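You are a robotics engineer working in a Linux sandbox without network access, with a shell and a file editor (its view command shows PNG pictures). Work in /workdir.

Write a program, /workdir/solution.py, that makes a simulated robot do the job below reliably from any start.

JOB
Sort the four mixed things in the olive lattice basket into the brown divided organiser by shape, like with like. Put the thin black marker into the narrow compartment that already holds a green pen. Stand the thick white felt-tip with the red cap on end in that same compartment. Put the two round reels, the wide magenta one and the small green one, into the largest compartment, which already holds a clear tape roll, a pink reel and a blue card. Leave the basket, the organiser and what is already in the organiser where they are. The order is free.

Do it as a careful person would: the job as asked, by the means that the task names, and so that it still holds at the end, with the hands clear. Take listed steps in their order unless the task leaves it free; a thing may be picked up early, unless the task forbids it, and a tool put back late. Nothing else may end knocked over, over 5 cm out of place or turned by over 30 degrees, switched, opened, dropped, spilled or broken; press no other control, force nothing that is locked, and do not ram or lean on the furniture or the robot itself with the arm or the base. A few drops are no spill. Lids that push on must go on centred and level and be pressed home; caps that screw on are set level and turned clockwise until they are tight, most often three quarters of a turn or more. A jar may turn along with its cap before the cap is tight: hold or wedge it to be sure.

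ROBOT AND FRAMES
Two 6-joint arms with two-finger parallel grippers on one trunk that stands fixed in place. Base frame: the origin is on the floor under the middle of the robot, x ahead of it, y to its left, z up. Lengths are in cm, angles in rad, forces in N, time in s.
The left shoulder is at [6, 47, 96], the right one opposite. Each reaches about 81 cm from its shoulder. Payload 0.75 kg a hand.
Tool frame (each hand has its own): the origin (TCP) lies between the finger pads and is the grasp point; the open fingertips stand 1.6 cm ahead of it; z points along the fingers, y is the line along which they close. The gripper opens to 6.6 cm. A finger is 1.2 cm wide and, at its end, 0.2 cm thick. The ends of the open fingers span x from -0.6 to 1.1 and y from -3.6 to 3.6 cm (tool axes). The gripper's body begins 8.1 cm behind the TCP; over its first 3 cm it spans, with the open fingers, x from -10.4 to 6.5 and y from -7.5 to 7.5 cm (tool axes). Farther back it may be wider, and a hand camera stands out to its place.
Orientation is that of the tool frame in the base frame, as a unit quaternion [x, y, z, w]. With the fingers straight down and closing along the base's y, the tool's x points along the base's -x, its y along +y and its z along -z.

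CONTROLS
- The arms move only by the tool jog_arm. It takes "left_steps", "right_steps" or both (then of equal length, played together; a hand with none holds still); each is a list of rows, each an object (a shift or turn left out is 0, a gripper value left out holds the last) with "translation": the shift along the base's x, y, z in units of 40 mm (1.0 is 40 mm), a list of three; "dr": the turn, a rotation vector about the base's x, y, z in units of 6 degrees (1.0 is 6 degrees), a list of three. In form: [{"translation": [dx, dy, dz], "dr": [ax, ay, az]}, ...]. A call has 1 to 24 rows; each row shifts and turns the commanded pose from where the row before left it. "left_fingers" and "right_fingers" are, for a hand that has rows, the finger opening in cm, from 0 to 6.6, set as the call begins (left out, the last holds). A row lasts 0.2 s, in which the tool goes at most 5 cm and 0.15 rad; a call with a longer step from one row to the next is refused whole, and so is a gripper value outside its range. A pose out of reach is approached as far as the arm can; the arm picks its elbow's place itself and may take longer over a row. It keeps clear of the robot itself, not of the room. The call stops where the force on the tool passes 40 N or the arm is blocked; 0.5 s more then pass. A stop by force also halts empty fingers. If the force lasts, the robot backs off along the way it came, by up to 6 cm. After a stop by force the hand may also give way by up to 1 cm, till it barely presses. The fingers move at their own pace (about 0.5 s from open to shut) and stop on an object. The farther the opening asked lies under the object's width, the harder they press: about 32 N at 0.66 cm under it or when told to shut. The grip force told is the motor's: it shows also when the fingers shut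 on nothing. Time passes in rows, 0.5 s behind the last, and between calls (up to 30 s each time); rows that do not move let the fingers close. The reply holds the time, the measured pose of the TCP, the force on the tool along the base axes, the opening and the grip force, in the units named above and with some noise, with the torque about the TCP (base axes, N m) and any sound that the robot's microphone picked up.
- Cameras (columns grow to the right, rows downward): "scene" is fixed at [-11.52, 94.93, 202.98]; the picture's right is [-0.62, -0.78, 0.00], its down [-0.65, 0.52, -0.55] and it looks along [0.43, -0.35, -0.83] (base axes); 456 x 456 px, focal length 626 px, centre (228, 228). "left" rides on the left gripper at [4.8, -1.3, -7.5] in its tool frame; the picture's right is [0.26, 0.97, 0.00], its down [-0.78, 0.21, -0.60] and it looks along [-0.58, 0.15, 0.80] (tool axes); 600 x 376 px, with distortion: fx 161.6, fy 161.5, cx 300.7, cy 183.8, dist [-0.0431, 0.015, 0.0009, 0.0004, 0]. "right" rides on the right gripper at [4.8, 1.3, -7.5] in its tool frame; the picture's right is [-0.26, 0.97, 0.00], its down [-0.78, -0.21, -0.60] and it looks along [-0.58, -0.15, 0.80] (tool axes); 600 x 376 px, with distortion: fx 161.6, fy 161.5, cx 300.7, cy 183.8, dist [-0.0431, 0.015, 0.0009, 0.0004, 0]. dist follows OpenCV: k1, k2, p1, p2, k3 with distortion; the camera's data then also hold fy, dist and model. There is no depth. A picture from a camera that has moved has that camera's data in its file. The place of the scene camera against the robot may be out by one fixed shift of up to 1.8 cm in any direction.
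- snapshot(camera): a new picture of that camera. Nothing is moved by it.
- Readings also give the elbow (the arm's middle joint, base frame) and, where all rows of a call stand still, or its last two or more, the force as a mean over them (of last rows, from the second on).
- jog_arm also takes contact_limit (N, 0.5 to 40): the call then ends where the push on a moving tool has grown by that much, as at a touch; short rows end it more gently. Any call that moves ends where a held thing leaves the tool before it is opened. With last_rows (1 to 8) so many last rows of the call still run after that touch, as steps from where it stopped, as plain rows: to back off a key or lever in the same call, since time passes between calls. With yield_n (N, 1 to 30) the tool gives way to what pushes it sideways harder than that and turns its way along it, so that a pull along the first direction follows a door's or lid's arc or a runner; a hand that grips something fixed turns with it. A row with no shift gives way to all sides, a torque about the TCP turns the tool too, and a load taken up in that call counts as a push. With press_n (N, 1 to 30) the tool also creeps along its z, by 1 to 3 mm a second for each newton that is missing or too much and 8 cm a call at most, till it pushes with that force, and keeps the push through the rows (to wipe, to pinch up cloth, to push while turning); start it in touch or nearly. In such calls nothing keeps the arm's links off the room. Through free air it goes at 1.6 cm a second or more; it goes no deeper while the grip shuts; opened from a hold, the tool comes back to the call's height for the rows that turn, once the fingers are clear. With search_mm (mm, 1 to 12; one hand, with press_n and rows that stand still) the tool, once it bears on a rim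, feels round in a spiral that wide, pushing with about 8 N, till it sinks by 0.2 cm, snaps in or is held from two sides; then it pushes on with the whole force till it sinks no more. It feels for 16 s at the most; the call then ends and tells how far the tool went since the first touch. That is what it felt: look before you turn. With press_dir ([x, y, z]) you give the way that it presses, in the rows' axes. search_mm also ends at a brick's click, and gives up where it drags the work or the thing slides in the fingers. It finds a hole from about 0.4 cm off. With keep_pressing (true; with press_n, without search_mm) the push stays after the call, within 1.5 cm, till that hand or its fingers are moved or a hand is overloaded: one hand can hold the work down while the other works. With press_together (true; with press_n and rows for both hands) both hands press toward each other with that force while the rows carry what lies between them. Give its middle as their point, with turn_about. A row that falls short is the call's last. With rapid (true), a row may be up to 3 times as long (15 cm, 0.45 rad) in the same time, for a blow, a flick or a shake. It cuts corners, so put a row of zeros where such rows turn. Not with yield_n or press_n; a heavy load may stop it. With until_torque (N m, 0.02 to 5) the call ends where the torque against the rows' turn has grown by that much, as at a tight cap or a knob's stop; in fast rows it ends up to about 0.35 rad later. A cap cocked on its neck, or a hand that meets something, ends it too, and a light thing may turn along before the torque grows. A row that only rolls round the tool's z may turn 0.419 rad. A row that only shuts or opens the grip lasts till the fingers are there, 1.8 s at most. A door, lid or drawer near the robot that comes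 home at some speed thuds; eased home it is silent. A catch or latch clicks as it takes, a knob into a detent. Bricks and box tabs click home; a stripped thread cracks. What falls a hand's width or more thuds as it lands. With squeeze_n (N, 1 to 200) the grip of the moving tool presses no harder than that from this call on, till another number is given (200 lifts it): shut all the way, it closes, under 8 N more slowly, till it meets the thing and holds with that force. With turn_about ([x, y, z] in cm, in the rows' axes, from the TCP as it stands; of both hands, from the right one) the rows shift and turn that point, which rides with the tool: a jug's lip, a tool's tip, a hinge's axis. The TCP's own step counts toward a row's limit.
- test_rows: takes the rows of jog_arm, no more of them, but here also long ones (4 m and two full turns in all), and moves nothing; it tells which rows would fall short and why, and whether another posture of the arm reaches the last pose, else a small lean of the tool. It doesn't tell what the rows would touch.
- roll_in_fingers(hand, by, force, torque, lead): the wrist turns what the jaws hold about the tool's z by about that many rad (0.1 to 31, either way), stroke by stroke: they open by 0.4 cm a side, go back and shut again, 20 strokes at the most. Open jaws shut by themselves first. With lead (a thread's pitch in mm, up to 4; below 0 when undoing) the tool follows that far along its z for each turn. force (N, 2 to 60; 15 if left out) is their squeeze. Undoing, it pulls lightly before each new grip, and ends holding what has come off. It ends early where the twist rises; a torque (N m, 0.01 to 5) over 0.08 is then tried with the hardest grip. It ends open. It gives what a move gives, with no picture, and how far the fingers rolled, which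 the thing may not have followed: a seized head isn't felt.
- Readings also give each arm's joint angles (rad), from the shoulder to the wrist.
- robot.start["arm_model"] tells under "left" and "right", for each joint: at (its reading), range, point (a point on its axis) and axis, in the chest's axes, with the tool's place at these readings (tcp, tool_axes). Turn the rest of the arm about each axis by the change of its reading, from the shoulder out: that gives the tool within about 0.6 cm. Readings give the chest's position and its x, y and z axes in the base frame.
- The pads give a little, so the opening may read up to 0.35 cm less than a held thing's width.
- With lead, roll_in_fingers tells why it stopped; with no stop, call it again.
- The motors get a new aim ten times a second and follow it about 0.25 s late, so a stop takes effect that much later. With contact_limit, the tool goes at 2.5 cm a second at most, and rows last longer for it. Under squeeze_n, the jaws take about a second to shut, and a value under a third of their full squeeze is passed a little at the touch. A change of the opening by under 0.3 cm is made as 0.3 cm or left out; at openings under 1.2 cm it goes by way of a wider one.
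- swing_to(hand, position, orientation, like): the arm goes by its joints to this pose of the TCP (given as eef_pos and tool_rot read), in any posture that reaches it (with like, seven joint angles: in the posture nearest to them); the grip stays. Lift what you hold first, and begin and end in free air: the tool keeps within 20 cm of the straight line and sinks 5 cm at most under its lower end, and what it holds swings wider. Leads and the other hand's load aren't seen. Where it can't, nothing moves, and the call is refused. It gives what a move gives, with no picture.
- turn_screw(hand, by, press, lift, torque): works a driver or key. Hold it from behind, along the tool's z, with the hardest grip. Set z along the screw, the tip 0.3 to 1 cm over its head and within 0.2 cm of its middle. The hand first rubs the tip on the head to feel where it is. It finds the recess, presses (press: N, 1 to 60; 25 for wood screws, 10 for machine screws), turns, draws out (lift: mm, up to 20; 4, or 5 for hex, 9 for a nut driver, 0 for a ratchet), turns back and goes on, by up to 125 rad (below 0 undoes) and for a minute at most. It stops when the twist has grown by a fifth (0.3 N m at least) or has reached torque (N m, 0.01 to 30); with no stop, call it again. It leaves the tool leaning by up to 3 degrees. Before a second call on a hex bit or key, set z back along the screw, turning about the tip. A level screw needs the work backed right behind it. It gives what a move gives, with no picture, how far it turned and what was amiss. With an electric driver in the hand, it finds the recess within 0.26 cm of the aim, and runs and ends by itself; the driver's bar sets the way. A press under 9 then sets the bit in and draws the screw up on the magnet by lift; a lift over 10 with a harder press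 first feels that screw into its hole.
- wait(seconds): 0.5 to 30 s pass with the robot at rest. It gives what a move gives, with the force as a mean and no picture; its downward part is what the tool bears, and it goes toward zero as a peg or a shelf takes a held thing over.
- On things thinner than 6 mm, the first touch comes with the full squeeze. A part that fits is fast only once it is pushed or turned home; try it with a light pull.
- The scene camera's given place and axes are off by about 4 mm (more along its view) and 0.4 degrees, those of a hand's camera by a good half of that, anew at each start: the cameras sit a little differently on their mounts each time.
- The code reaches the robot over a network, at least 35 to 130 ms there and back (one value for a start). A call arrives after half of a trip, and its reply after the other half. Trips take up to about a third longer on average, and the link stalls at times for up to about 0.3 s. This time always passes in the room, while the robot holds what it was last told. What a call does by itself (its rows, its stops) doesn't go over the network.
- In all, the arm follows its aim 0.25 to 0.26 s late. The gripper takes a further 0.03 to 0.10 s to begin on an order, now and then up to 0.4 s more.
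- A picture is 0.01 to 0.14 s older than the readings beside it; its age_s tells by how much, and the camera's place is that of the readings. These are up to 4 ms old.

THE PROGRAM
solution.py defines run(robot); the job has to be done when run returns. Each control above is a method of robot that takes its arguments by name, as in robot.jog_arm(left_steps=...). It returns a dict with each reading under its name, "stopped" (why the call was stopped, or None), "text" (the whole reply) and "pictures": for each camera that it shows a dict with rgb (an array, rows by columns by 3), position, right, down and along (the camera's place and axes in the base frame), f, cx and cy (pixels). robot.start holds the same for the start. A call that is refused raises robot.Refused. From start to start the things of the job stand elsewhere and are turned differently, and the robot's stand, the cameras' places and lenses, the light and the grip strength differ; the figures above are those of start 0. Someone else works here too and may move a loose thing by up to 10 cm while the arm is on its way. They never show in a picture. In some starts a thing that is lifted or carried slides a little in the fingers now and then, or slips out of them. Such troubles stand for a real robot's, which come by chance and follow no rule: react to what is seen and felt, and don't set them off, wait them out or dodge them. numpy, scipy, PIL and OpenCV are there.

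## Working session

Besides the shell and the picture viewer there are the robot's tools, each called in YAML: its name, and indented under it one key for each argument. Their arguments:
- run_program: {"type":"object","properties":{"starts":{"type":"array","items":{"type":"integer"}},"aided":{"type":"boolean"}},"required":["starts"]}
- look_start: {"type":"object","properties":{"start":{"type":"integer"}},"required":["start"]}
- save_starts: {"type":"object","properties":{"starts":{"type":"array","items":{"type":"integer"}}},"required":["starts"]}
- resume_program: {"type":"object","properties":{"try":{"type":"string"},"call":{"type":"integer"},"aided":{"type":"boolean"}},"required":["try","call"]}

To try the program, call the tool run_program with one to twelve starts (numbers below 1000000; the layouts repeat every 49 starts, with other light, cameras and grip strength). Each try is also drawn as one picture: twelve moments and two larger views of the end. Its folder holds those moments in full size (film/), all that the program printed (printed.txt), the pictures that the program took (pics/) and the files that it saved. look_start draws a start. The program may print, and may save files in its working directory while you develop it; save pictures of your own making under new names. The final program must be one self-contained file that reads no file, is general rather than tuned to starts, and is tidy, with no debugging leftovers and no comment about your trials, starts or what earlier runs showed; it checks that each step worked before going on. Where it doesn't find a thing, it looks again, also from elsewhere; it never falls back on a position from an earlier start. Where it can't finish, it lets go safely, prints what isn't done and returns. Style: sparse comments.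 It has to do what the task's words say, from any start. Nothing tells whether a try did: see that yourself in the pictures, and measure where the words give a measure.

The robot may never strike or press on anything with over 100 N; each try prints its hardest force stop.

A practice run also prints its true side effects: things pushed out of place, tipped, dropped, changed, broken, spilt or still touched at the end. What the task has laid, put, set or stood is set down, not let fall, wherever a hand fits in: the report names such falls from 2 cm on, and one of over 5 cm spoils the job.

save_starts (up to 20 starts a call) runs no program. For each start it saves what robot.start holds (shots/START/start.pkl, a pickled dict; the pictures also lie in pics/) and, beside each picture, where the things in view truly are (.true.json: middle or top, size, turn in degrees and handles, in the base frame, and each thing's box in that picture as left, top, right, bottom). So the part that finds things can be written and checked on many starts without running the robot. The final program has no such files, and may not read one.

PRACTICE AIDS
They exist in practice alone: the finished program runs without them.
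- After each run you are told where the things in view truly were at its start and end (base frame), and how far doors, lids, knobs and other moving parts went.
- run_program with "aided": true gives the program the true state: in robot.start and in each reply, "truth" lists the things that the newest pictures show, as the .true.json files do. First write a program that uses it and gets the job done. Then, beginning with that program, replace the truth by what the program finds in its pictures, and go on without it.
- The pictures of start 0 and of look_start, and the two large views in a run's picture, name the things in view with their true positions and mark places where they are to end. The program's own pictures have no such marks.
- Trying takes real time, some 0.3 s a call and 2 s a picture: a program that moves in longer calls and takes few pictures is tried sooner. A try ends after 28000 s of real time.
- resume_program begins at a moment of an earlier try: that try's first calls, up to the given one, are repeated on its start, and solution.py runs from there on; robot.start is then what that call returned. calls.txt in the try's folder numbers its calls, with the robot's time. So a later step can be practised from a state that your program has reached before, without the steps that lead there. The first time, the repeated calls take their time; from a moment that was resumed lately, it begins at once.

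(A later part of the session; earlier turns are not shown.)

```bash
cd /workdir; cat src/a_base.py src/b_shapes.py src/c_view.py src/d_items.py
```

```text
import copy
import functools
import itertools
import operator
from collections import namedtuple

import cv2
import numpy as np
from scipy.spatial.transform import Rotation

UP = np.array([0.0, 0.0, 1.0])
TABLE = 76.0
first = operator.itemgetter(0)


# ---------------------------------------------------------------- geometry

def unit(v):
    v = np.asarray(v, float)
    return v / np.maximum(np.linalg.norm(v, axis=-1, keepdims=True), 1e-9)


def rot(v):
    return cv2.Rodrigues(np.asarray(v, float))[0]


def rotvec(r):
    return Rotation.from_matrix(r).as_rotvec()


def pose(p=(0, 0, 0), r=None):
    t = np.eye(4)
    t[:3, 3] = p
    if r is not None:
        t[:3, :3] = r
    return t


def flat_pose(x, y, yaw, z=TABLE):
    return pose((x, y, z), rot(yaw * UP))


def inv(t):
    return pose(-t[:3, :3].T @ t[:3, 3], t[:3, :3].T)


def apply(t, pts):
    return np.asarray(pts, float) @ t[:3, :3].T + t[:3, 3]


def shifted(t, d):
    return pose(t[:3, 3] + d, t[:3, :3])


def nudged(t, d):
    """t shifted by d[:3] and turned about its own origin by d[3:], in the outer axes."""
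    return pose(t[:3, 3] + d[:3], rot(d[3:]) @ t[:3, :3])


def gap(a, b):
    """The d with nudged(a, d) == b."""
    return np.r_[b[:3, 3] - a[:3, 3], rotvec(b[:3, :3] @ a[:3, :3].T)]


def apart(a, b):
    return np.linalg.norm(gap(a, b) * (1, 1, 1, 5, 5, 5))


def axes(x, z):
    z = unit(z)
    x = unit(x - z * np.dot(x, z))
    return np.c_[x, np.cross(z, x), z]


def heading(a):
    return np.array([np.cos(a), np.sin(a), 0.0])


def line(a, b, step):
    a, b = np.asarray(a, float), np.asarray(b, float)
    n = max(1, int(round(np.linalg.norm(b - a) / step)))
    return a + (np.arange(n)[:, None] + 0.5) / n * (b - a)


def ring(radius, z, n=48):
    a = np.arange(n) * 2 * np.pi / n
    return np.c_[radius * np.cos(a), radius * np.sin(a), np.full(n, z)]


def at_height(poly, z):
    return np.c_[poly, np.full(len(poly), z)]


def on_level(grid, z):
    return np.dstack([grid, np.full(grid.shape[:2], z)])


def corners(lo, hi):
    return np.array(list(itertools.product(*zip(lo, hi))), float)


def sides(poly):
    return zip(poly, np.roll(poly, -1, axis=0))


def both(a, b):
    """Signed distance to the common part of two shapes that meet at a right angle."""
    return np.hypot(np.maximum(a, 0), np.maximum(b, 0)) + np.minimum(np.maximum(a, b), 0)


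def span(x, lo, hi):
    return np.maximum(lo - x, x - hi)


def polygon_gap(p, poly):
    """Signed distance to a convex anticlockwise polygon."""
    d = [(p[..., :2] - a) @ unit([b[1] - a[1], a[0] - b[0]]) for a, b in sides(np.asarray(poly, float))]
    return np.max(d, axis=0)


def box_gap(p, lo, hi):
    d = span(p, np.array(lo), np.array(hi))
    return both(both(d[..., 0], d[..., 1]), d[..., 2])


def rod_gap(p, a, b, radius):
    a, b = np.asarray(a, float), np.asarray(b, float)
    s = np.clip((p - a) @ (b - a) / np.dot(b - a, b - a), 0, 1)
    return np.linalg.norm(p - a - s[..., None] * (b - a), axis=-1) - radius


def drum_gap(p, middle, axis, radius, length):
    h = (p - middle) @ axis
    r = np.linalg.norm(p - middle - h[..., None] * axis, axis=-1)
    return both(r - radius, np.abs(h) - length / 2)


# ---------------------------------------------------------------- the gripper's shape (tool frame)

TIP = np.array([0.32, 0.0, 1.6])
# Sections of a finger: distance behind the tip, x from, x to, inner and outer y beyond half the opening.
FINGER = np.array([[0.0, -0.16, 0.80, 0.00, 0.22],
                   [2.5, -1.02, 1.32, 0.22, 1.27],
                   [4.6, -1.74, 1.80, 0.41, 2.10],
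                   [5.3, -1.98, 2.25, 0.48, 2.35],
                   [5.8, -2.15, 2.55, 0.52, 2.50],
                   [6.3, -2.35, 2.60, 0.56, 2.58],
                   [6.9, -2.45, 2.50, 0.62, 2.60],
                   [7.3, -2.00, 2.20, 0.65, 2.60],
                   [9.2, -2.00, 2.20, 0.70, 2.60]])
# Rail, motor, wrist, camera, camera stalk, bracket and the block on it.
BODY = [((-2.3, -7.6, -10.3), (2.3, 7.6, -7.5)), ((-3.4, -3.0, -14.0), (3.4, 3.0, -8.8)),
        ((-3.0, -3.8, -23.0), (3.0, 3.8, -14.0)), ((4.0, -2.5, -9.4), (6.5, 2.5, -7.1)),
        ((2.3, -1.8, -9.4), (4.0, 1.8, -8.2)), ((-6.0, -2.0, -13.6), (-3.4, 2.0, -11.2)),
        ((-10.5, -2.4, -14.2), (-6.0, 2.4, -10.0))]


def finger_sections(width, side):
    return np.array([[(x, side * (width / 2 + y), TIP[2] - d) for x, y in ((x0, y0), (x1, y0), (x1, y1), (x0, y1))]
                     for d, x0, x1, y0, y1 in FINGER])


@functools.lru_cache(maxsize=64)
def finger_points(width, step=0.45):
    pts = []
    for side in (1, -1):
        sections = finger_sections(width, side)
        for lo, hi in zip(sections, sections[1:]):
            coarse = step * (1 if lo[0, 2] > -3.5 else 2)
            for s in np.linspace(0, 1, int(np.ceil((lo[0, 2] - hi[0, 2]) / coarse)), endpoint=False):
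                loop = lo + s * (hi - lo)
                pts += [loop] + [line(a, b, 2 * coarse) for a, b in sides(loop) if np.linalg.norm(b - a) > 1]
    return np.concatenate(pts)


def body_points(step=1.3):
    pts = []
    for lo, hi in BODY:
        p = np.array(list(itertools.product(*[np.linspace(a, b, 1 + int(np.ceil((b - a) / step)))
                                              for a, b in zip(lo, hi)])))
        pts.append(p[box_gap(p, lo, hi) > -1e-6])
    return np.concatenate(pts)


BODY_POINTS = body_points()


def fingertip_edges(width):
    edges = Edges()
    for side in (1, -1):
        tip, back = finger_sections(width, side)[:2]
        for a, b in ((tip[0], tip[1]), (back[0], tip[0]), (tip[2], back[2])):
            a, b = (b, a) if side > 0 else (a, b)
            edges.add_line(a + 0.08 * (b - a), b + 0.08 * (a - b), DARK, 0.14)
    return edges


def blot(view, points, margin=3):
    """Takes the outline of a convex set of points (camera frame) out of the picture's free part."""
    points = points[points[:, 2] > 0.2]
    if len(points) > 2:
        hull = cv2.convexHull(np.int32(np.round(view.pixels(points))))
        cv2.fillConvexPoly(view.free, hull, 0)
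        cv2.polylines(view.free, [hull], True, 0, 2 * margin)


def blot_fingers(view, width, mount):
    for side in (1, -1):
        sections = finger_sections(width, side)
        for lo, hi in zip(sections, sections[1:]):
            outline = np.concatenate([line(a, b, 0.2) for loop in (lo, hi) for a, b in sides(loop)] + [lo, hi])
            blot(view, apply(inv(mount), outline))
    view.free[-36:] = 0


# ---------------------------------------------------------------- the organiser
# Its frame lies on the table under the middle of the largest compartment, x away from the pen slot.

RIM, FLOOR = 6.6, 0.6
OUTER = np.array([(-13.3, -5.1), (9.05, -5.82), (9.1, 11.52), (-12.16, 13.03)])
SLOT = np.array([(-12.16, -3.8), (-8.44, -3.99), (-8.0, 4.68), (-11.61, 4.84)])
LARGE = np.array([(-7.27, -4.01), (6.97, -4.5), (7.01, 3.87), (-6.88, 4.65)])
STICK_BINS = (np.array([(-10.45, 7.27), (-0.09, 6.71), (0.11, 10.8), (-9.8, 11.37)]),
              np.array([(0.51, 6.63), (7.91, 6.19), (7.91, 10.23), (0.71, 10.64)]))
RIBBON = np.array([(-10.43, 3.72), (-2.37, -4.86), (-1.83, -4.41), (-9.9, 4.22)])
CARD = np.array([(-6.99, 2.65, 0.6), (-1.99, 2.22, 0.6), (-1.72, 4.96, 9.18), (-6.71, 5.11, 9.28)])
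GREEN_PEN = ((-9.17, 2.03, 1.15), (-9.5, -4.27, 7.45), 0.4)
TAPE = (np.array([3.03, -0.18, 4.6]), unit([1, 0, 0]), 4.05, 2.2)
STICKS = (((5.5, 6.2, 5.5), (9.2, 10.2, 8.7)), ((-3.2, 6.6, 5.5), (1.2, 10.6, 7.9)),
          ((-10.4, 7.0, 5.5), (-8.8, 10.4, 7.2)), ((-7.8, 10.4, 5.5), (-4.6, 11.9, 8.3)))


def walls_gap(p):
    hollow = np.min([polygon_gap(p, c) for c in (SLOT, LARGE) + STICK_BINS], axis=0)
    return both(np.maximum(polygon_gap(p, OUTER), -hollow), p[..., 2] - RIM)


def ribbon_gap(p):
    return both(polygon_gap(p, RIBBON), span(p[..., 2], RIM - 0.05, RIM + 0.35))


def contents_gap(p):
    frame = pose(CARD.mean(axis=0), axes(CARD[1] - CARD[0], np.cross(CARD[1] - CARD[0], CARD[3] - CARD[0])))
    card = box_gap(apply(inv(frame), p), (-2.55, -4.55, -0.1), (2.55, 4.55, 0.1))
    return np.min([card, drum_gap(p, *TAPE), rod_gap(p, *GREEN_PEN)] + [box_gap(p, *b) for b in STICKS], axis=0)


def organiser_gap(p):
    return np.min([walls_gap(p), ribbon_gap(p), contents_gap(p)], axis=0)


def add_prism_outline(edges, poly, low, high, eye, colour):
    faces = [np.cross(np.r_[b - a, 0], UP) @ (eye - np.r_[a, 0]) > 0 for a, b in sides(poly)]
    for i, (a, b) in enumerate(sides(poly)):
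        z = low if faces[i] else high
        a, b = a + 0.8 * unit(b - a), b + 0.8 * unit(a - b)
        edges.add_line(np.r_[a, z], np.r_[b, z], colour, 0.5)


def organiser_edges(eye):
    edges = Edges()
    for hollow in (SLOT, LARGE) + STICK_BINS:
        edges.add_loop(at_height(hollow, RIM)[::-1], BRIGHT)
    edges.keep(ribbon_gap(edges.p) > 0.25)
    edges.add_loop(at_height(RIBBON, RIM + 0.03), PINK, 0.3)
    add_prism_outline(edges, OUTER, 0.2, RIM - 0.2, eye, BROWN)
    return edges.keep(unhidden(edges.p, eye, lambda p: contents_gap(p) - 0.2, start=0.0))


# ---------------------------------------------------------------- pictures and edge fitting

# Colour directions (RGB) in which a surface stands out from what lies beside it.
BRIGHT = np.array([0.33, 0.33, 0.33])
DARK = -BRIGHT
BROWN = np.array([1.0, 0.0, -1.0])
OLIVE = np.array([0.1, 0.2, -0.9])
PINK = np.array([0.7, -1.0, 0.7])
MAGENTA = np.array([0.5, -0.6, 0.6])
GREEN = np.array([-1.0, 0.9, 0.0])
RED = np.array([0.9, -0.9, 0.0])
WHITE = np.array([0.0, 0.1, 0.7])


def sample(img, uv, border=0):
    flat = np.asarray(uv, np.float32).reshape(-1, 2)
    padded = np.pad(flat, ((0, 256 - len(flat) % 256), (0, 0))).reshape(-1, 256, 2)
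    out = cv2.remap(img, padded, None, cv2.INTER_LINEAR, borderValue=[border] * 4)
    return out.reshape((-1,) + img.shape[2:])[:len(flat)].reshape(uv.shape[:-1] + img.shape[2:])


class View:
    """A picture with its lens, its place and its colour slopes."""

    def __init__(self, pic):
        self.rgb = np.asarray(pic["rgb"], np.float32)
        self.f = np.array([pic["f"], pic.get("fy", pic["f"])])
        self.centre = np.array([pic["cx"], pic["cy"]])
        self.dist = np.array(pic.get("dist", np.zeros(5)), float)
        self.given_place = pose(pic["position"], axes(np.array(pic["right"]), pic["along"]))
        self.owner = self.joints = None
        self.free = np.ones(self.rgb.shape[:2], np.float32)
        soft = cv2.GaussianBlur(self.rgb, (0, 0), 0.7)
        level = cv2.GaussianBlur(self.rgb, (0, 0), 4) + 25
        self.slope = [cv2.Sobel(soft, cv2.CV_32F, dx, 1 - dx) / (8 * level) for dx in (1, 0)]

    def attach(self, owner):
        """From now on the camera's place follows what is known of its owner."""
        self.owner, self.joints = owner, owner.joints

    @property
    def place(self):
        return self.owner.camera(self.joints) if self.owner else self.given_place

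    def hide(self, hulls, margin=2):
        for hull in hulls:
            blot(self, apply(inv(self.place), hull), margin)

    def without(self, hulls, margin=1):
        view = copy.copy(self)
        view.free = self.free.copy()
        view.hide(hulls, margin)
        return view

    def pixels(self, p):
        """Pixels of points given in the camera's own frame; far outside for those out of sight."""
        z = np.maximum(p[..., 2], 1e-3)
        x, y = p[..., 0] / z, p[..., 1] / z
        k1, k2, p1, p2, k3 = self.dist
        r = np.minimum(x * x + y * y, 7)
        g = 1 + r * (k1 + r * (k2 + r * k3))
        xy = np.stack([x * g + 2 * p1 * x * y + p2 * (r + 2 * x * x),
                       y * g + 2 * p2 * x * y + p1 * (r + 2 * y * y)], -1)
< truncated lines 357-396 >
...orm(way, axis=1)[:, None])
    return gap_of(p[:, None] + s[..., None] * unit(way)[:, None]).min(axis=1, initial=9) > -depth


def edge_profiles(view, edges, to_camera, offsets):
    uv = view.pixels(apply(to_camera, edges.p))
    t = unit(view.pixels(apply(to_camera, edges.p + 0.05 * edges.t)) - uv)
    normal = np.c_[t[:, 1], -t[:, 0]]
    spots = uv[:, None] + offsets[None, :, None] * normal[:, None]
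    slope = sum(sample(g, spots) * normal[:, None, i:i + 1] for i, g in enumerate(view.slope))
    strength = np.einsum("nkc,nc->nk", slope, edges.colour) * (sample(view.free, spots) > 0.5)
    return uv, normal, strength


def settle(view, edges, placing, sigma, d, reaches, roughness):
    """Draws the model's edges onto the picture's; placing(d) takes the model to the camera's frame."""
    info = np.diag(sigma ** -2.0)
    rows = np.arange(len(edges.p))
    for reach in reaches:
        step = max(0.5, reach / 8)
        offsets = np.arange(-2 * reach - step, 2 * reach + step + 1e-6, step)
        uv, normal, s = edge_profiles(view, edges, placing(d), offsets)
        mid = s[:, 1:-1]
        worth = np.where((mid >= s[:, :-2]) & (mid > s[:, 2:]), np.minimum(mid, 0.1 + 0.3 * mid), 0)
        k = np.argmax(worth * np.exp(-0.5 * (offsets[1:-1] / reach) ** 2), axis=1) + 1
        a, b, c = s[rows, k - 1], s[rows, k], s[rows, k + 1]
        miss = offsets[k] + step * np.clip(0.5 * (a - c) / np.minimum(a - 2 * b + c, -1e-6), -1, 1)
        trust = np.clip((worth[rows, k - 1] - 0.015) / 0.06, 0, 1)
        jac = np.stack([np.sum((view.pixels(apply(placing(d + 1e-3 * e), edges.p)) - uv) * normal, 1) / 1e-3
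                        for e in np.eye(len(d))], 1)
        scale = max(0.6 * roughness, 0.4 * reach)
        move = np.zeros(len(d))
        for width in (2.5 * scale, 1.5 * scale, scale):
            w = trust / (1 + ((miss - jac @ move) / width) ** 2) ** 2 / (2 * scale) ** 2
            info = jac.T @ (jac * w[:, None]) + np.diag(sigma ** -2.0)
            move = np.linalg.solve(info, jac.T @ (w * miss) - d / sigma ** 2)
        d = d + move
    return d, np.linalg.inv(info)


def edge_match(view, edges, to_camera):
    """The share of the model's edges that the picture bears out."""
    s = edge_profiles(view, edges, to_camera, np.array([-0.7, 0, 0.7]))[2].max(axis=1)
    return float(np.mean(np.clip(s / 0.08, 0, 1)))


def fit(view, edges_from, placing, sigma, tries=1, reach=4.0, roughness=1.0):
    """Best placing(d) within the spread sigma. Returns d, the match (0 to 1) and d's covariance."""
    sigma = np.asarray(sigma, float)

    def visible(d):
        edges = edges_from(inv(placing(d))[:3, 3])
        if len(edges.p):
            edges.keep(sample(view.free, view.pixels(apply(placing(d), edges.p))) > 0.99)
        return edges

    def merit(edges, d):
        return edge_match(view, edges, placing(d)) - 0.004 * np.sum((d / sigma) ** 2)

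    zero = np.zeros(len(sigma))
    edges = visible(zero)
    if len(edges.p) < 8:
        return zero, 0.0, np.diag(sigma ** 2)
    starts = [zero] + list(np.random.default_rng(0).normal(size=(tries - 1, len(sigma))) * sigma * 0.8)
    found = [settle(view, edges, placing, sigma, d, reach * np.array([1.5, 1, 0.7, 0.5, 0.4]), 1)[0] for d in starts]
    results = []
    for d in sorted(found, key=lambda d: -merit(edges, d))[:3]:
        edges = visible(d)
        if len(edges.p) >= 8:
            d, cov = settle(view, edges, placing, sigma, d, roughness * np.array([2, 1.5, 1.5, 1, 1]), roughness)
            results.append((merit(edges, d), d, edge_match(view, edges, placing(d)), cov))
    return max(results, key=lambda r: r[0])[1:] if results else (zero, 0.0, np.diag(sigma ** 2))


# ---------------------------------------------------------------- the items of the job

# A way to take a thing: the tool's pose, the opening before and after, and how much it is to be avoided.
Grip = namedtuple("Grip", "tool opening width cost")


def pinch(point, x, z, depth):
    """The tool pose that has the point between the fingers, depth behind their tips."""
    return pose(point, axes(x, z)) @ pose(depth * UP - TIP)


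class Item:
    """Something with a pose in the room, an outline (edges) and a signed distance (own_gap)."""
    pose = None
    roughness = 1.0

    def nudge(self, d):
        if self.pose is not None:
            self.pose = nudged(self.pose, d)

    def gap(self, p):
        return self.own_gap(apply(inv(self.pose), p))


class Container(Item):
    def covers(self, xy):
        return polygon_gap(apply(inv(self.pose), np.r_[xy[:2], TABLE]), self.outline) < 0

    def placed_hulls(self, solid=False):
        block = [np.r_[at_height(self.outline, 0), at_height(self.outline, self.height)]]
        return [apply(self.pose, hull) for hull in self.hulls() + (block if solid else [])]


class Organiser(Container):
    name = "organiser"
    outline, height, floor = OUTER, RIM, FLOOR
    edges = staticmethod(organiser_edges)
    CORNER, STEP = np.array([-16.0, -9.0, 0.0]), 0.15

    def __init__(self):
        x, y, self.heights = [np.arange(lo, hi, self.STEP) for lo, hi in zip(self.CORNER, (12, 16, 15))]
        self.ground = np.stack(np.meshgrid(x, y, indexing="ij"), -1)
        self.field = self.tabulate(organiser_gap)

    def tabulate(self, gap_of):
        return np.stack([np.float32(gap_of(on_level(self.ground, z))) for z in self.heights], -1)

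    def hulls(self):
        return [np.r_[at_height(OUTER, 0), at_height(OUTER, RIM)], CARD] + [corners(*box) for box in STICKS]

    def own_gap(self, p):
        cell = np.rint((p - self.CORNER) / self.STEP).astype(np.int32)
        inside = np.clip(cell, 0, np.array(self.field.shape) - 1)
        beyond = np.abs(cell - inside).max(axis=-1) * self.STEP
        return self.field[inside[..., 0], inside[..., 1], inside[..., 2]] + beyond


class Basket(Container):
    """Its frame lies on the table under its middle, y toward the wider end."""
    name = "basket"
    height, floor = 4.6, 0.3
    roughness = 3.0
    HALF = np.array([(5.2, -10.8), (6.3, -10.1), (6.8, -8.6), (8.95, 5.8), (8.85, 8.0), (7.9, 9.9), (6.1, 10.9)])
    outline = np.r_[HALF, HALF[::-1] * (-1, 1)]

    def hulls(self):
        """The solid bands at the top and at the foot of the lattice."""
        def level(side, z):
            return at_height(np.array(side) * (0.89 + 0.11 * z / self.height), z)

        return [np.r_[level(side, low), level(side, high)]
                for side in sides(self.outline) for low, high in ((0.3, 1.0), (3.3, self.height))]

    def own_gap(self, p):
        side = polygon_gap(p, self.outline) + 0.8 * np.clip(1 - p[..., 2] / self.height, 0, 1)
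        return both(np.abs(side + 0.15) - 0.2, p[..., 2] - self.height)

    def edges(self, eye):
        edges = Edges()
        for a, b in sides(self.outline):
            out = unit([b[1] - a[1], a[0] - b[0], 0])
            if (out - UP / self.height) @ (eye - np.r_[a, self.height]) < 0:
                edges.add_line(np.r_[a, self.height - 0.3], np.r_[b, self.height - 0.3], OLIVE, 0.5)
            else:
                edges.add_line(np.r_[a, 0.1] - out, np.r_[b, 0.1] - out, OLIVE, 0.5)
        return edges


class Thing(Item):
    """A loose thing, round about its z axis. Its parts are drums: from z, to z, radius, colour."""
    hole = patch_at = 0.0
    dark = clings = False

    def __init__(self):
        self.length = self.parts[-1][1] - self.parts[0][0]
        self.radius = max(part[2] for part in self.parts)
        self.ends = np.array([UP, -UP]) * max(self.length / 2, self.radius)
        self.points = np.concatenate([ring(self.radius, z, int(8 + 8 * self.radius))
                                      for z in np.linspace(-0.5, 0.5, int(2 + self.length / 0.6)) * self.length])

    def own_gap(self, p):
        r = np.hypot(p[..., 0], p[..., 1])
        return both(span(r, self.hole or -9, self.radius), np.abs(p[..., 2]) - self.length / 2)

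    def edges(self, eye):
        edges = Edges()
        away = np.hypot(eye[0], eye[1])
        for low, high, radius, colour in self.parts:
            middle = UP * (low + high) / 2
            for z in (low, high):
                p = ring(radius, z, int(16 + 16 * radius))
                near = np.sum((p * (1, 1, 0)) * (eye - p), axis=1) > 0
                end = abs(z) > self.length / 2 - 0.1
                p = p[near != (end and (eye[2] - z) * (z - middle[2]) > 0)]
                if end or colour is RED:
                    edges.add_facing(p, np.cross(UP, p), (middle - p) * (1 if end else UP), eye, colour)
            if self.hole and abs(eye[2]) > 0.4 * away:
                p = ring(self.hole, np.sign(eye[2]) * self.length / 2, 28)
                edges.add_facing(p, np.cross(UP, p), p * (1, 1, 0), eye, colour)
            if not self.hole and away > 1.2 * radius:
                for turn in np.arccos(radius / away) * np.array([1, -1]):
                    out = radius * heading(np.arctan2(eye[1], eye[0]) + turn)
                    edges.add_facing(line(out + UP * low, out + UP * high, 0.4), UP, -out, eye, colour)
        return edges


class Reel(Thing):
    compartment, window = LARGE, ((-4.6, -2.2), (0.8, 2.2))
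    release = 0.7
    falls, fall_costs = (0, 1.3, 2.0, 3.5, 4.3), (0, 0.3, 2.5, 4, 25)

    def lying(self, xy, floor, along):
        return [pose((*xy, floor + self.length / 2))]

    def slanted(self, xy, floor, along):
        return [pose((*xy, floor + self.length))] + [pose((*xy, floor + self.radius), axes(UP, heading(a)))
                                                     for a in np.arange(6) * np.pi / 6]

    def level(self, hold):
        """The pose in which it lies at the origin with the hand above it."""
        return pose(self.rest * UP, axes(np.array([1.0, 0, 0]), -np.sign(hold[2, 2]) * UP))

    def settled(self, at, support):
        """Likely resting poses in the organiser after a release at that pose, each with its spread."""
        return [(pose((*at[:2, 3], support + self.rest)), 0.6 * FLAT), (shifted(at, -0.7 * UP), 0.6 * ANYHOW)]

    def lead(self, hold):
        return hold[:3, 3]

    def grips(self):
        middle, axis = self.pose[:3, 3], self.pose[:3, 2] * np.sign(self.pose[2, 2])
        if axis[2] < 0.6:
            up = unit(UP - axis * axis[2])
            for way, lean in itertools.product((1, -1), (-0.5, -0.25, 0, 0.25, 0.5)):
                z = rot(lean * axis) @ -up
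                tool = pinch(middle - z * self.radius, way * np.cross(axis, z), z, 1.5)
                yield Grip(tool, self.length + 1.4, self.length, 1 + abs(lean))
            return
        for turn, lean in itertools.product(np.radians(np.arange(0, 360, 15)), (0, -0.25, 0.25, -0.5, 0.5)):
            x, y, _ = axes(heading(turn), -axis).T
            z = rot(lean * y) @ -axis
            for aside, depth, opening, width, cost in self.pinches:
                tool = pinch(middle + axis * self.length / 2 + aside * y, x, z, depth - 0.2 * abs(lean))
                yield Grip(tool, opening, width, cost + 3 * lean ** 2)

    def attitudes(self, hold):
        """Tool orientations over the organiser, each with its cost."""
        tilts = [np.zeros(3)] + [t * heading(a) for t in (0.2, 0.4, 0.6) for a in np.arange(8) * np.pi / 4]
        for tilt, turn in itertools.product(tilts, np.radians(np.arange(0, 360, 15))):
            r = rot(tilt) @ axes(heading(turn), -UP)
            yield r, 0.5 * tilt @ tilt + 2 * min(1 - (r @ hold[:3, 2])[2] ** 2, 0.4)


class MagentaReel(Reel):
    """Too wide for the compartment with fingers round it, so one finger goes into its hole."""
    name, tint, patch = "magenta reel", "magenta", (6.0, 6.0)
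    parts, hole = [(-0.8, 0.8, 3.0, MAGENTA)], 1.1
    pinches, clings = [(1.9, 0.9, 3.05, 2.0, 0), (-1.9, 0.9, 3.05, 2.0, 0)], True
    rest, target = 0.8, ((-2.6, -0.9), 2.0)


class GreenReel(Reel):
    name, tint, patch = "green reel", "green", (3.2, 3.2)
    parts, hole = [(-1.0, 1.0, 1.6, GREEN)], 0.55
    pinches = [(0, 1.3, 4.6, 3.2, 0), (0, 1.3, 4.0, 3.2, 0.2)]
    rest, target = 1.0, ((-2.0, -0.3), 1.5)


class Pen(Thing):
    """Taken near one end by a leaning hand, and stood in the slot so that it tips away from the ribbon."""
    compartment, window = SLOT, ((-11.4, -2.2), (-9.6, 3.4))
    release, rest = 1.0, 0.15

    def lying(self, xy, floor, along):
        return [pose((*xy, floor + self.radius), axes(UP, way * along)) @ pose(-self.patch_at * UP)
                for way in ((1, -1) if self.patch_at else (1,))]

    def slanted(self, xy, floor, along):
        return [shifted(at, UP) for at in self.lying(xy, floor, along)]

    def level(self, hold):
        return pose(self.radius * UP, axes(-UP, (1, 0, 0)) @ axes(hold[2, :3], UP).T)

    def settled(self, at, support):
        slid = pose((-11.0, -0.9, 5.4), axes(np.array([1.0, 0, 0]), np.sign(at[2, 2]) * np.array([0, -0.79, 0.61])))
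        return [(at, 0.4 * ANYHOW), (slid, 0.4 * ANYHOW)]

    def top(self, hold):
        """The direction, in the tool frame, toward the end that is held."""
        return hold[:3, 2] * np.sign((TIP - hold[:3, 3]) @ hold[:3, 2])

    def lead(self, hold):
        return hold[:3, 3] - self.top(hold) * self.length / 2

    def grips(self):
        middle, axis = self.pose[:3, 3], self.pose[:3, 2]
        up = unit(UP - axis * axis[2])
        for (along, cost), lean, spare in itertools.product(self.pinches, np.radians([-25, 0, 15, 22, 30, 38, 46]),
                                                            (1.7, 0.9)):
            foot = -np.sign(along) * axis
            depth = (self.radius - self.tip_lift - 0.48 * abs(np.sin(lean))) / np.cos(lean)
            tool = pinch(middle + along * axis, -foot, foot * np.sin(lean) - up * np.cos(lean), depth)
            yield Grip(tool, 2 * self.radius + spare, 2 * self.radius, cost + 3 * (lean - 0.42) ** 2)

    def attitudes(self, hold):
        for (outward, lean, cost), turn in itertools.product(self.leans, np.radians(np.arange(0, 360, 10))):
            upright = axes(heading(turn), (-outward, -lean, 1))
            yield upright @ axes(np.array([0.0, 1.0, 0.0]), self.top(hold)).T, cost


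class FeltTip(Pen):
    name, tint, patch, patch_at = "white felt-tip", "red", (1.8, 4.8), 4.3
    parts = [(-6.72, -5.95, 0.85, RED), (-5.95, 1.8, 0.85, WHITE), (2.0, 6.68, 0.9, RED)]
    pinches, tip_lift = [(1.0, 0), (3.0, 1.0), (5.0, 2.5), (-1.5, 2.0), (-3.5, 2.0)], 0.2
    leans, target = [(0.03, 0.18, 0)], ((-10.9, -1.75), 0.2)
    falls, fall_costs = (0, 0.2, 1.0, 2.5), (0, 0.05, 4, 25)


class Marker(Pen):
    name, tint, patch = "black marker", "black", (1.1, 7.6)
    parts, dark = [(-3.8, 3.8, 0.53, DARK)], True
    pinches, tip_lift = [(2.7, 0), (-2.7, 0), (3.05, 0.8), (-3.05, 0.8), (0.5, 4)], 0.05
    leans = [(0.02, 0.2, 0), (0.02, 0.1, 0.3), (0.02, 0.35, 0.2), (0.15, 0.15, 0.3), (-0.15, 0.15, 0.4)]
    target = (-10.9, 0.7), 0.7
    falls, fall_costs = (0, 0.2, 1.1, 1.6), (0, 0.05, 2, 25)
```

```bash
cd /workdir && sed -n 66,118p src/c_view.py; cat src/e_kin.py src/f_belief.py src/g_search.py
```

```text
    def project(self, p):
        return self.pixels(apply(inv(self.place), p))

    def sees(self, p):
        return sample(self.free, self.project(p)) > 0.99


class Edges:
    """Points on a model's edges. Seen from the camera, the coloured side lies left of the tangent."""

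    def __init__(self):
        self.p, self.t, self.colour = np.zeros((3, 0, 3))

    def add(self, p, t, colour):
        self.p = np.r_[self.p, p]
        self.t = np.r_[self.t, np.broadcast_to(unit(t), p.shape)]
        self.colour = np.r_[self.colour, np.broadcast_to(colour, p.shape)]

    def add_facing(self, p, t, inward, eye, colour):
        left = np.sum(np.cross(eye - p, t) * inward, axis=1, keepdims=True)
        self.add(p, np.where(left > 0, 1, -1) * t, colour)

    def add_line(self, a, b, colour, step=0.4):
        self.add(line(a, b, step), np.subtract(b, a), colour)

    def add_loop(self, poly, colour, step=0.4):
        for a, b in sides(poly):
            self.add_line(a, b, colour, step)

    def keep(self, mask):
        self.p, self.t, self.colour = self.p[mask], self.t[mask], self.colour[mask]
        return self


def unhidden(p, eye, gap_of, reach=12.0, start=0.6, depth=0.08):
    """Which points have a line of sight to the eye past the solid with signed distance gap_of."""
    way = eye - p
    s = np.minimum(np.arange(start, reach, 0.3)[None], np.linalg.norm(way, axis=1)[:, None])
    return gap_of(p[:, None] + s[..., None] * unit(way)[:, None]).min(axis=1, initial=9) > -depth


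def edge_profiles(view, edges, to_camera, offsets):
    uv = view.pixels(apply(to_camera, edges.p))
    t = unit(view.pixels(apply(to_camera, edges.p + 0.05 * edges.t)) - uv)
    normal = np.c_[t[:, 1], -t[:, 0]]
    spots = uv[:, None] + offsets[None, :, None] * normal[:, None]
    slope = sum(sample(g, spots) * normal[:, None, i:i + 1] for i, g in enumerate(view.slope))
    strength = np.einsum("nkc,nc->nk", slope, edges.colour) * (sample(view.free, spots) > 0.5)
    return uv, normal, strength


def settle(view, edges, placing, sigma, d, reaches, roughness):
    """Draws the model's edges onto the picture's; placing(d) takes the model to the camera's frame."""
# ---------------------------------------------------------------- the arms' kinematics
# Joints: turn, shoulder, elbow, forearm roll, wrist bend, tool roll. The wrist always bends the same way.

UPPER_ARM, UPPER_ARM_SLANT, FOREARM, HAND = np.hypot(6, 30), np.arctan2(6, 30), 30.0, 20.0
LOWEST = np.array([-2.0, -1.81, 0.2, -3.05, 0.2, -3.05])
HIGHEST = np.array([2.0, 1.22, 2.75, 3.05, 2.0, 3.05])


def turn_z(a):
    c, s = np.cos(a), np.sin(a)
    return np.array([[c, -s, 0], [s, c, 0], [0, 0, 1]])


def turn_y(a):
    c, s = np.cos(a), np.sin(a)
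    return np.array([[c, 0, s], [0, 1, 0], [-s, 0, c]])


def forward(shoulder, q):
    plane = turn_z(q[0])
    forearm = plane @ turn_y(q[1] + q[2])
    wrist = shoulder + UPPER_ARM * (plane @ turn_y(q[1] + UPPER_ARM_SLANT))[:, 2] + FOREARM * forearm[:, 2]
    tool = forearm @ turn_z(q[3]) @ turn_y(q[4]) @ turn_z(q[5])
    return pose(wrist + HAND * tool[:, 2], tool)


def backward(shoulder, tool):
    wrist = tool[:3, 3] - HAND * tool[:3, 2] - shoulder
    d = np.linalg.norm(wrist)
    turn, slope = np.arctan2(wrist[1], wrist[0]), np.arctan2(np.hypot(wrist[0], wrist[1]), wrist[2])
    upper = slope - np.arccos(np.clip((UPPER_ARM ** 2 + d * d - FOREARM ** 2) / (2 * UPPER_ARM * d), -1, 1))
    lower = slope + np.arccos(np.clip((FOREARM ** 2 + d * d - UPPER_ARM ** 2) / (2 * FOREARM * d), -1, 1))
    m = (turn_z(turn) @ turn_y(lower)).T @ tool[:3, :3]
    return np.array([turn, upper - UPPER_ARM_SLANT, lower - upper + UPPER_ARM_SLANT, np.arctan2(m[1, 2], m[0, 2]),
                     np.arccos(np.clip(m[2, 2], -1, 1)), np.arctan2(m[2, 1], -m[2, 0])])


def joint_room(q):
    """How far the joints are from their limits and from the stretched or straight-wristed arm."""
    return float(np.min(np.minimum(q - LOWEST - (0, 0, 0.2, 0, 0, 0), HIGHEST - q)))


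# ---------------------------------------------------------------- what is known of the room

FLAT = np.array([1.0, 1.0, 0.03, 0.004, 0.004, 0.15])
ANYHOW = np.array([1.5, 1.5, 1.0, 0.3, 0.3, 0.3])


class Belief:
    """A Kalman filter over the errors of the arms, of the scene camera and of the items' poses."""

    def __init__(self, members):
        self.slots = {member: np.arange(6 * i, 6 * i + 6) for i, member in enumerate(members)}
        self.cov = np.zeros((6 * len(members),) * 2)

    def loosen(self, member, sigma):
        self.cov[self.slots[member], self.slots[member]] += np.square(sigma)

    def restart(self, member, sigma):
        self.cov[self.slots[member]] = self.cov[:, self.slots[member]] = 0
        self.loosen(member, sigma)

    def assess(self, view, item, hidden_by, tries, reach=4.0):
        """Fits the item's outline to the view. Returns the match (None out of sight) and a call to adopt it."""
        slots = np.r_[self.slots[view.owner], self.slots[item]]

        def seen(x):
            return inv(view.owner.camera(view.joints, x[:6])) @ nudged(item.pose, x[6:])

        def edges(eye):
            found = item.edges(eye)
            return found.keep(unhidden(apply(item.pose, found.p), apply(item.pose, eye), hidden_by))

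        eye = apply(inv(item.pose), view.place[:3, 3])
        if view.sees(apply(item.pose, edges(eye).p)).sum() < min(0.25 * len(item.edges(eye).p), 30):
            return None, None
        values, vectors = np.linalg.eigh(self.cov)
        root = vectors * np.sqrt(np.maximum(values, 0))
        jac = np.stack([gap(seen(np.zeros(12)), seen(1e-4 * e)) / 1e-4 for e in np.eye(12)], 1)
        modes = root @ np.linalg.svd(jac @ root[slots], full_matrices=False)[2].T
        u, match, cov = fit(view, edges, lambda u: seen(modes[slots] @ u), np.ones(6), tries, reach, item.roughness)

        def adopt():
            for member, slot in self.slots.items():
                member.nudge(modes[slot] @ u)
            self.cov -= modes @ (np.eye(6) - cov) @ modes.T

        return match - 0.004 * u @ u, adopt


# ---------------------------------------------------------------- searching a picture

CELL = 0.5
MAP = np.stack(np.meshgrid(np.arange(5, 105, CELL), np.arange(-125, 125, CELL), indexing="ij"), -1)


def map_cells(p):
    cell = np.rint((p[..., :2] - MAP[0, 0]) / CELL).astype(int)
    cell = np.clip(cell, 0, np.array(MAP.shape[:2]) - 1)
    return cell[..., 0], cell[..., 1]


def balanced(view):
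    """The picture in shares of its brightest colourless surface."""
    rgb = cv2.GaussianBlur(view.rgb, (0, 0), 0.6)
    low = rgb.min(axis=2)
    return rgb / np.median(rgb[low >= np.percentile(low, 92)], axis=0)


def from_above(view, z):
    """The balanced colours of the level z on the map, and where they are in sight."""
    p = on_level(MAP, z)
    return sample(balanced(view), view.project(p)), view.sees(p)


def bare(rgb):
    """Where a map shows plain pale surface, lit or in shadow."""
    low, high = rgb.min(axis=2), rgb.max(axis=2)
    rough = cv2.morphologyEx(low, cv2.MORPH_BLACKHAT, np.ones((5, 5), np.uint8)) > 0.12
    return (low > np.maximum(0.78 * high, 0.3)) & (cv2.blur(np.float32(rough), (5, 5)) < 0.15)


def peaks(score, apart, count):
    score, found = score.copy(), []
    for _ in range(count):
        found.append(np.unravel_index(np.argmax(score), score.shape))
        cv2.circle(score, (int(found[-1][1]), int(found[-1][0])), int(apart), -9, -1)
    return found


def disc_mean(img, weight, inner, outer):
    r = np.arange(-outer, outer + CELL, CELL)
    r = np.hypot(r, r[:, None])
    kernel = np.float32((r >= inner) & (r <= outer))
    weight = np.float32(weight)
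    return cv2.filter2D(np.float32(img) * weight, -1, kernel) / (cv2.filter2D(weight, -1, kernel) + 0.2 * kernel.sum())


def container_seeds(view, count=6):
    """Middles of the busy patches of a container's size that have bare surface round them."""
    rgb, seen = from_above(view, TABLE + 3)
    busy = ~bare(rgb)
    score = disc_mean(busy, seen, 0, 10) * disc_mean(~busy, seen, 13, 17)
    score[np.hypot(MAP[..., 0] - 6, np.abs(MAP[..., 1]) - 47) > 78] = 0
    return [MAP[cell] for cell in peaks(score, 8 / CELL, count)]


def container_guesses(view, item, count=4):
    """Poses at which the container's outline meets the most edges."""
    middle = np.r_[(item.outline.min(axis=0) + item.outline.max(axis=0)) / 2, 0]
    shifts = np.array(list(itertools.product(np.arange(-5, 5.1, 0.5), repeat=2)))
    slopes = np.dstack([cv2.GaussianBlur(g, (0, 0), 1.0) * view.free[..., None] for g in view.slope])
    guesses = []
    for seed, yaw in itertools.product(container_seeds(view), np.radians(np.arange(0, 360, 6))):
        at = flat_pose(*seed, yaw) @ pose(-middle)
        edges = item.edges(apply(inv(at), view.place[:3, 3]))
        edges.keep(slice(None, None, 3))
        uv = view.project(apply(at, edges.p))
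        t = unit(view.project(apply(at, edges.p + 0.05 * edges.t)) - uv)
        moved = view.project(at_height(seed + shifts, TABLE + 4)) - view.project(np.r_[seed, TABLE + 4])
        cell = np.clip(np.rint(uv + moved[:, None]).astype(int), 0, np.array(slopes.shape[1::-1]) - 1)
        weights = np.c_[edges.colour * t[:, 1:], -edges.colour * t[:, :1]]
        score = np.clip(np.einsum("snc,nc->sn", slopes[cell[..., 1], cell[..., 0]], weights), -0.02, 0.06).mean(axis=1)
        guesses.append((score.max(), shifted(at, np.r_[shifts[np.argmax(score)], 0])))
    best = []
    for _, at in sorted(guesses, key=lambda g: -g[0]):
        if len(best) < count and all(np.abs(gap(at, other) / (2, 2, 1, 1, 1, 0.25)).max() > 1 for other in best):
            best.append(at)
    return best


def tint_of(view, tint):
    """How strongly each pixel has this tint, from 0 to 1."""
    r, g, b = np.moveaxis(np.log(balanced(view) + 0.05), 2, 0)
    return np.clip({"magenta": np.minimum(r, b + 0.2) - g,
                    "green": 1.3 * (g - r),
                    "red": 1.2 * (r - g - 1.5 * np.abs(b - g)),
                    "black": -0.6 * (r + 0.4 + 0.3 * np.maximum(r - b - 0.3, 0))}[tint], 0, 1)


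def patches(view, thing, middle, reach, height, count=4):
    """Contrast, middle and direction of the places that look most like the thing's coloured patch."""
    step = 0.2
    tint = tint_of(view, thing.tint)
    across, along = (np.array(thing.patch) / step).astype(int)
    grid = np.stack(np.meshgrid(*[np.arange(-reach, reach, step)] * 2, indexing="ij"), -1)
    turns = np.radians(np.arange(0, 180, 10 if along > across else 180))
    scores, spots = [], []
    for turn in turns:
        p = apply(flat_pose(*middle, turn), on_level(grid, height + 1.4))
        uv = view.project(p)
        seen = np.float32(sample(view.free, uv) > 0.99)
        level = sample(tint, uv) * seen

        def mean(rows, columns):
            return cv2.blur(level, (columns, rows)) / np.maximum(cv2.blur(seen, (columns, rows)), 0.6)

        around = [np.roll(mean(along, 3), side * (across // 2 + 4), 1) for side in (1, -1)]
        around += [np.roll(mean(4, across), side * (along // 2 + 5), 0) for side in (1, -1)]
        scores.append(mean(int(0.85 * along), int(0.75 * across)) - (np.max(around, 0) + np.mean(around, 0)) / 2)
        spots.append(p[..., :2])
    found = []
    for score, p, turn in zip(scores, spots, turns):
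        found += [(score[cell], p[cell], heading(turn)) for cell in peaks(score, 2 / step, count)]
    best = []
    for patch in sorted(found, key=lambda f: -f[0]):
        if patch[0] > 0.08 and all(np.linalg.norm(patch[1] - other[1]) > 3 for other in best):
            best.append(patch)
    return best[:count]
```

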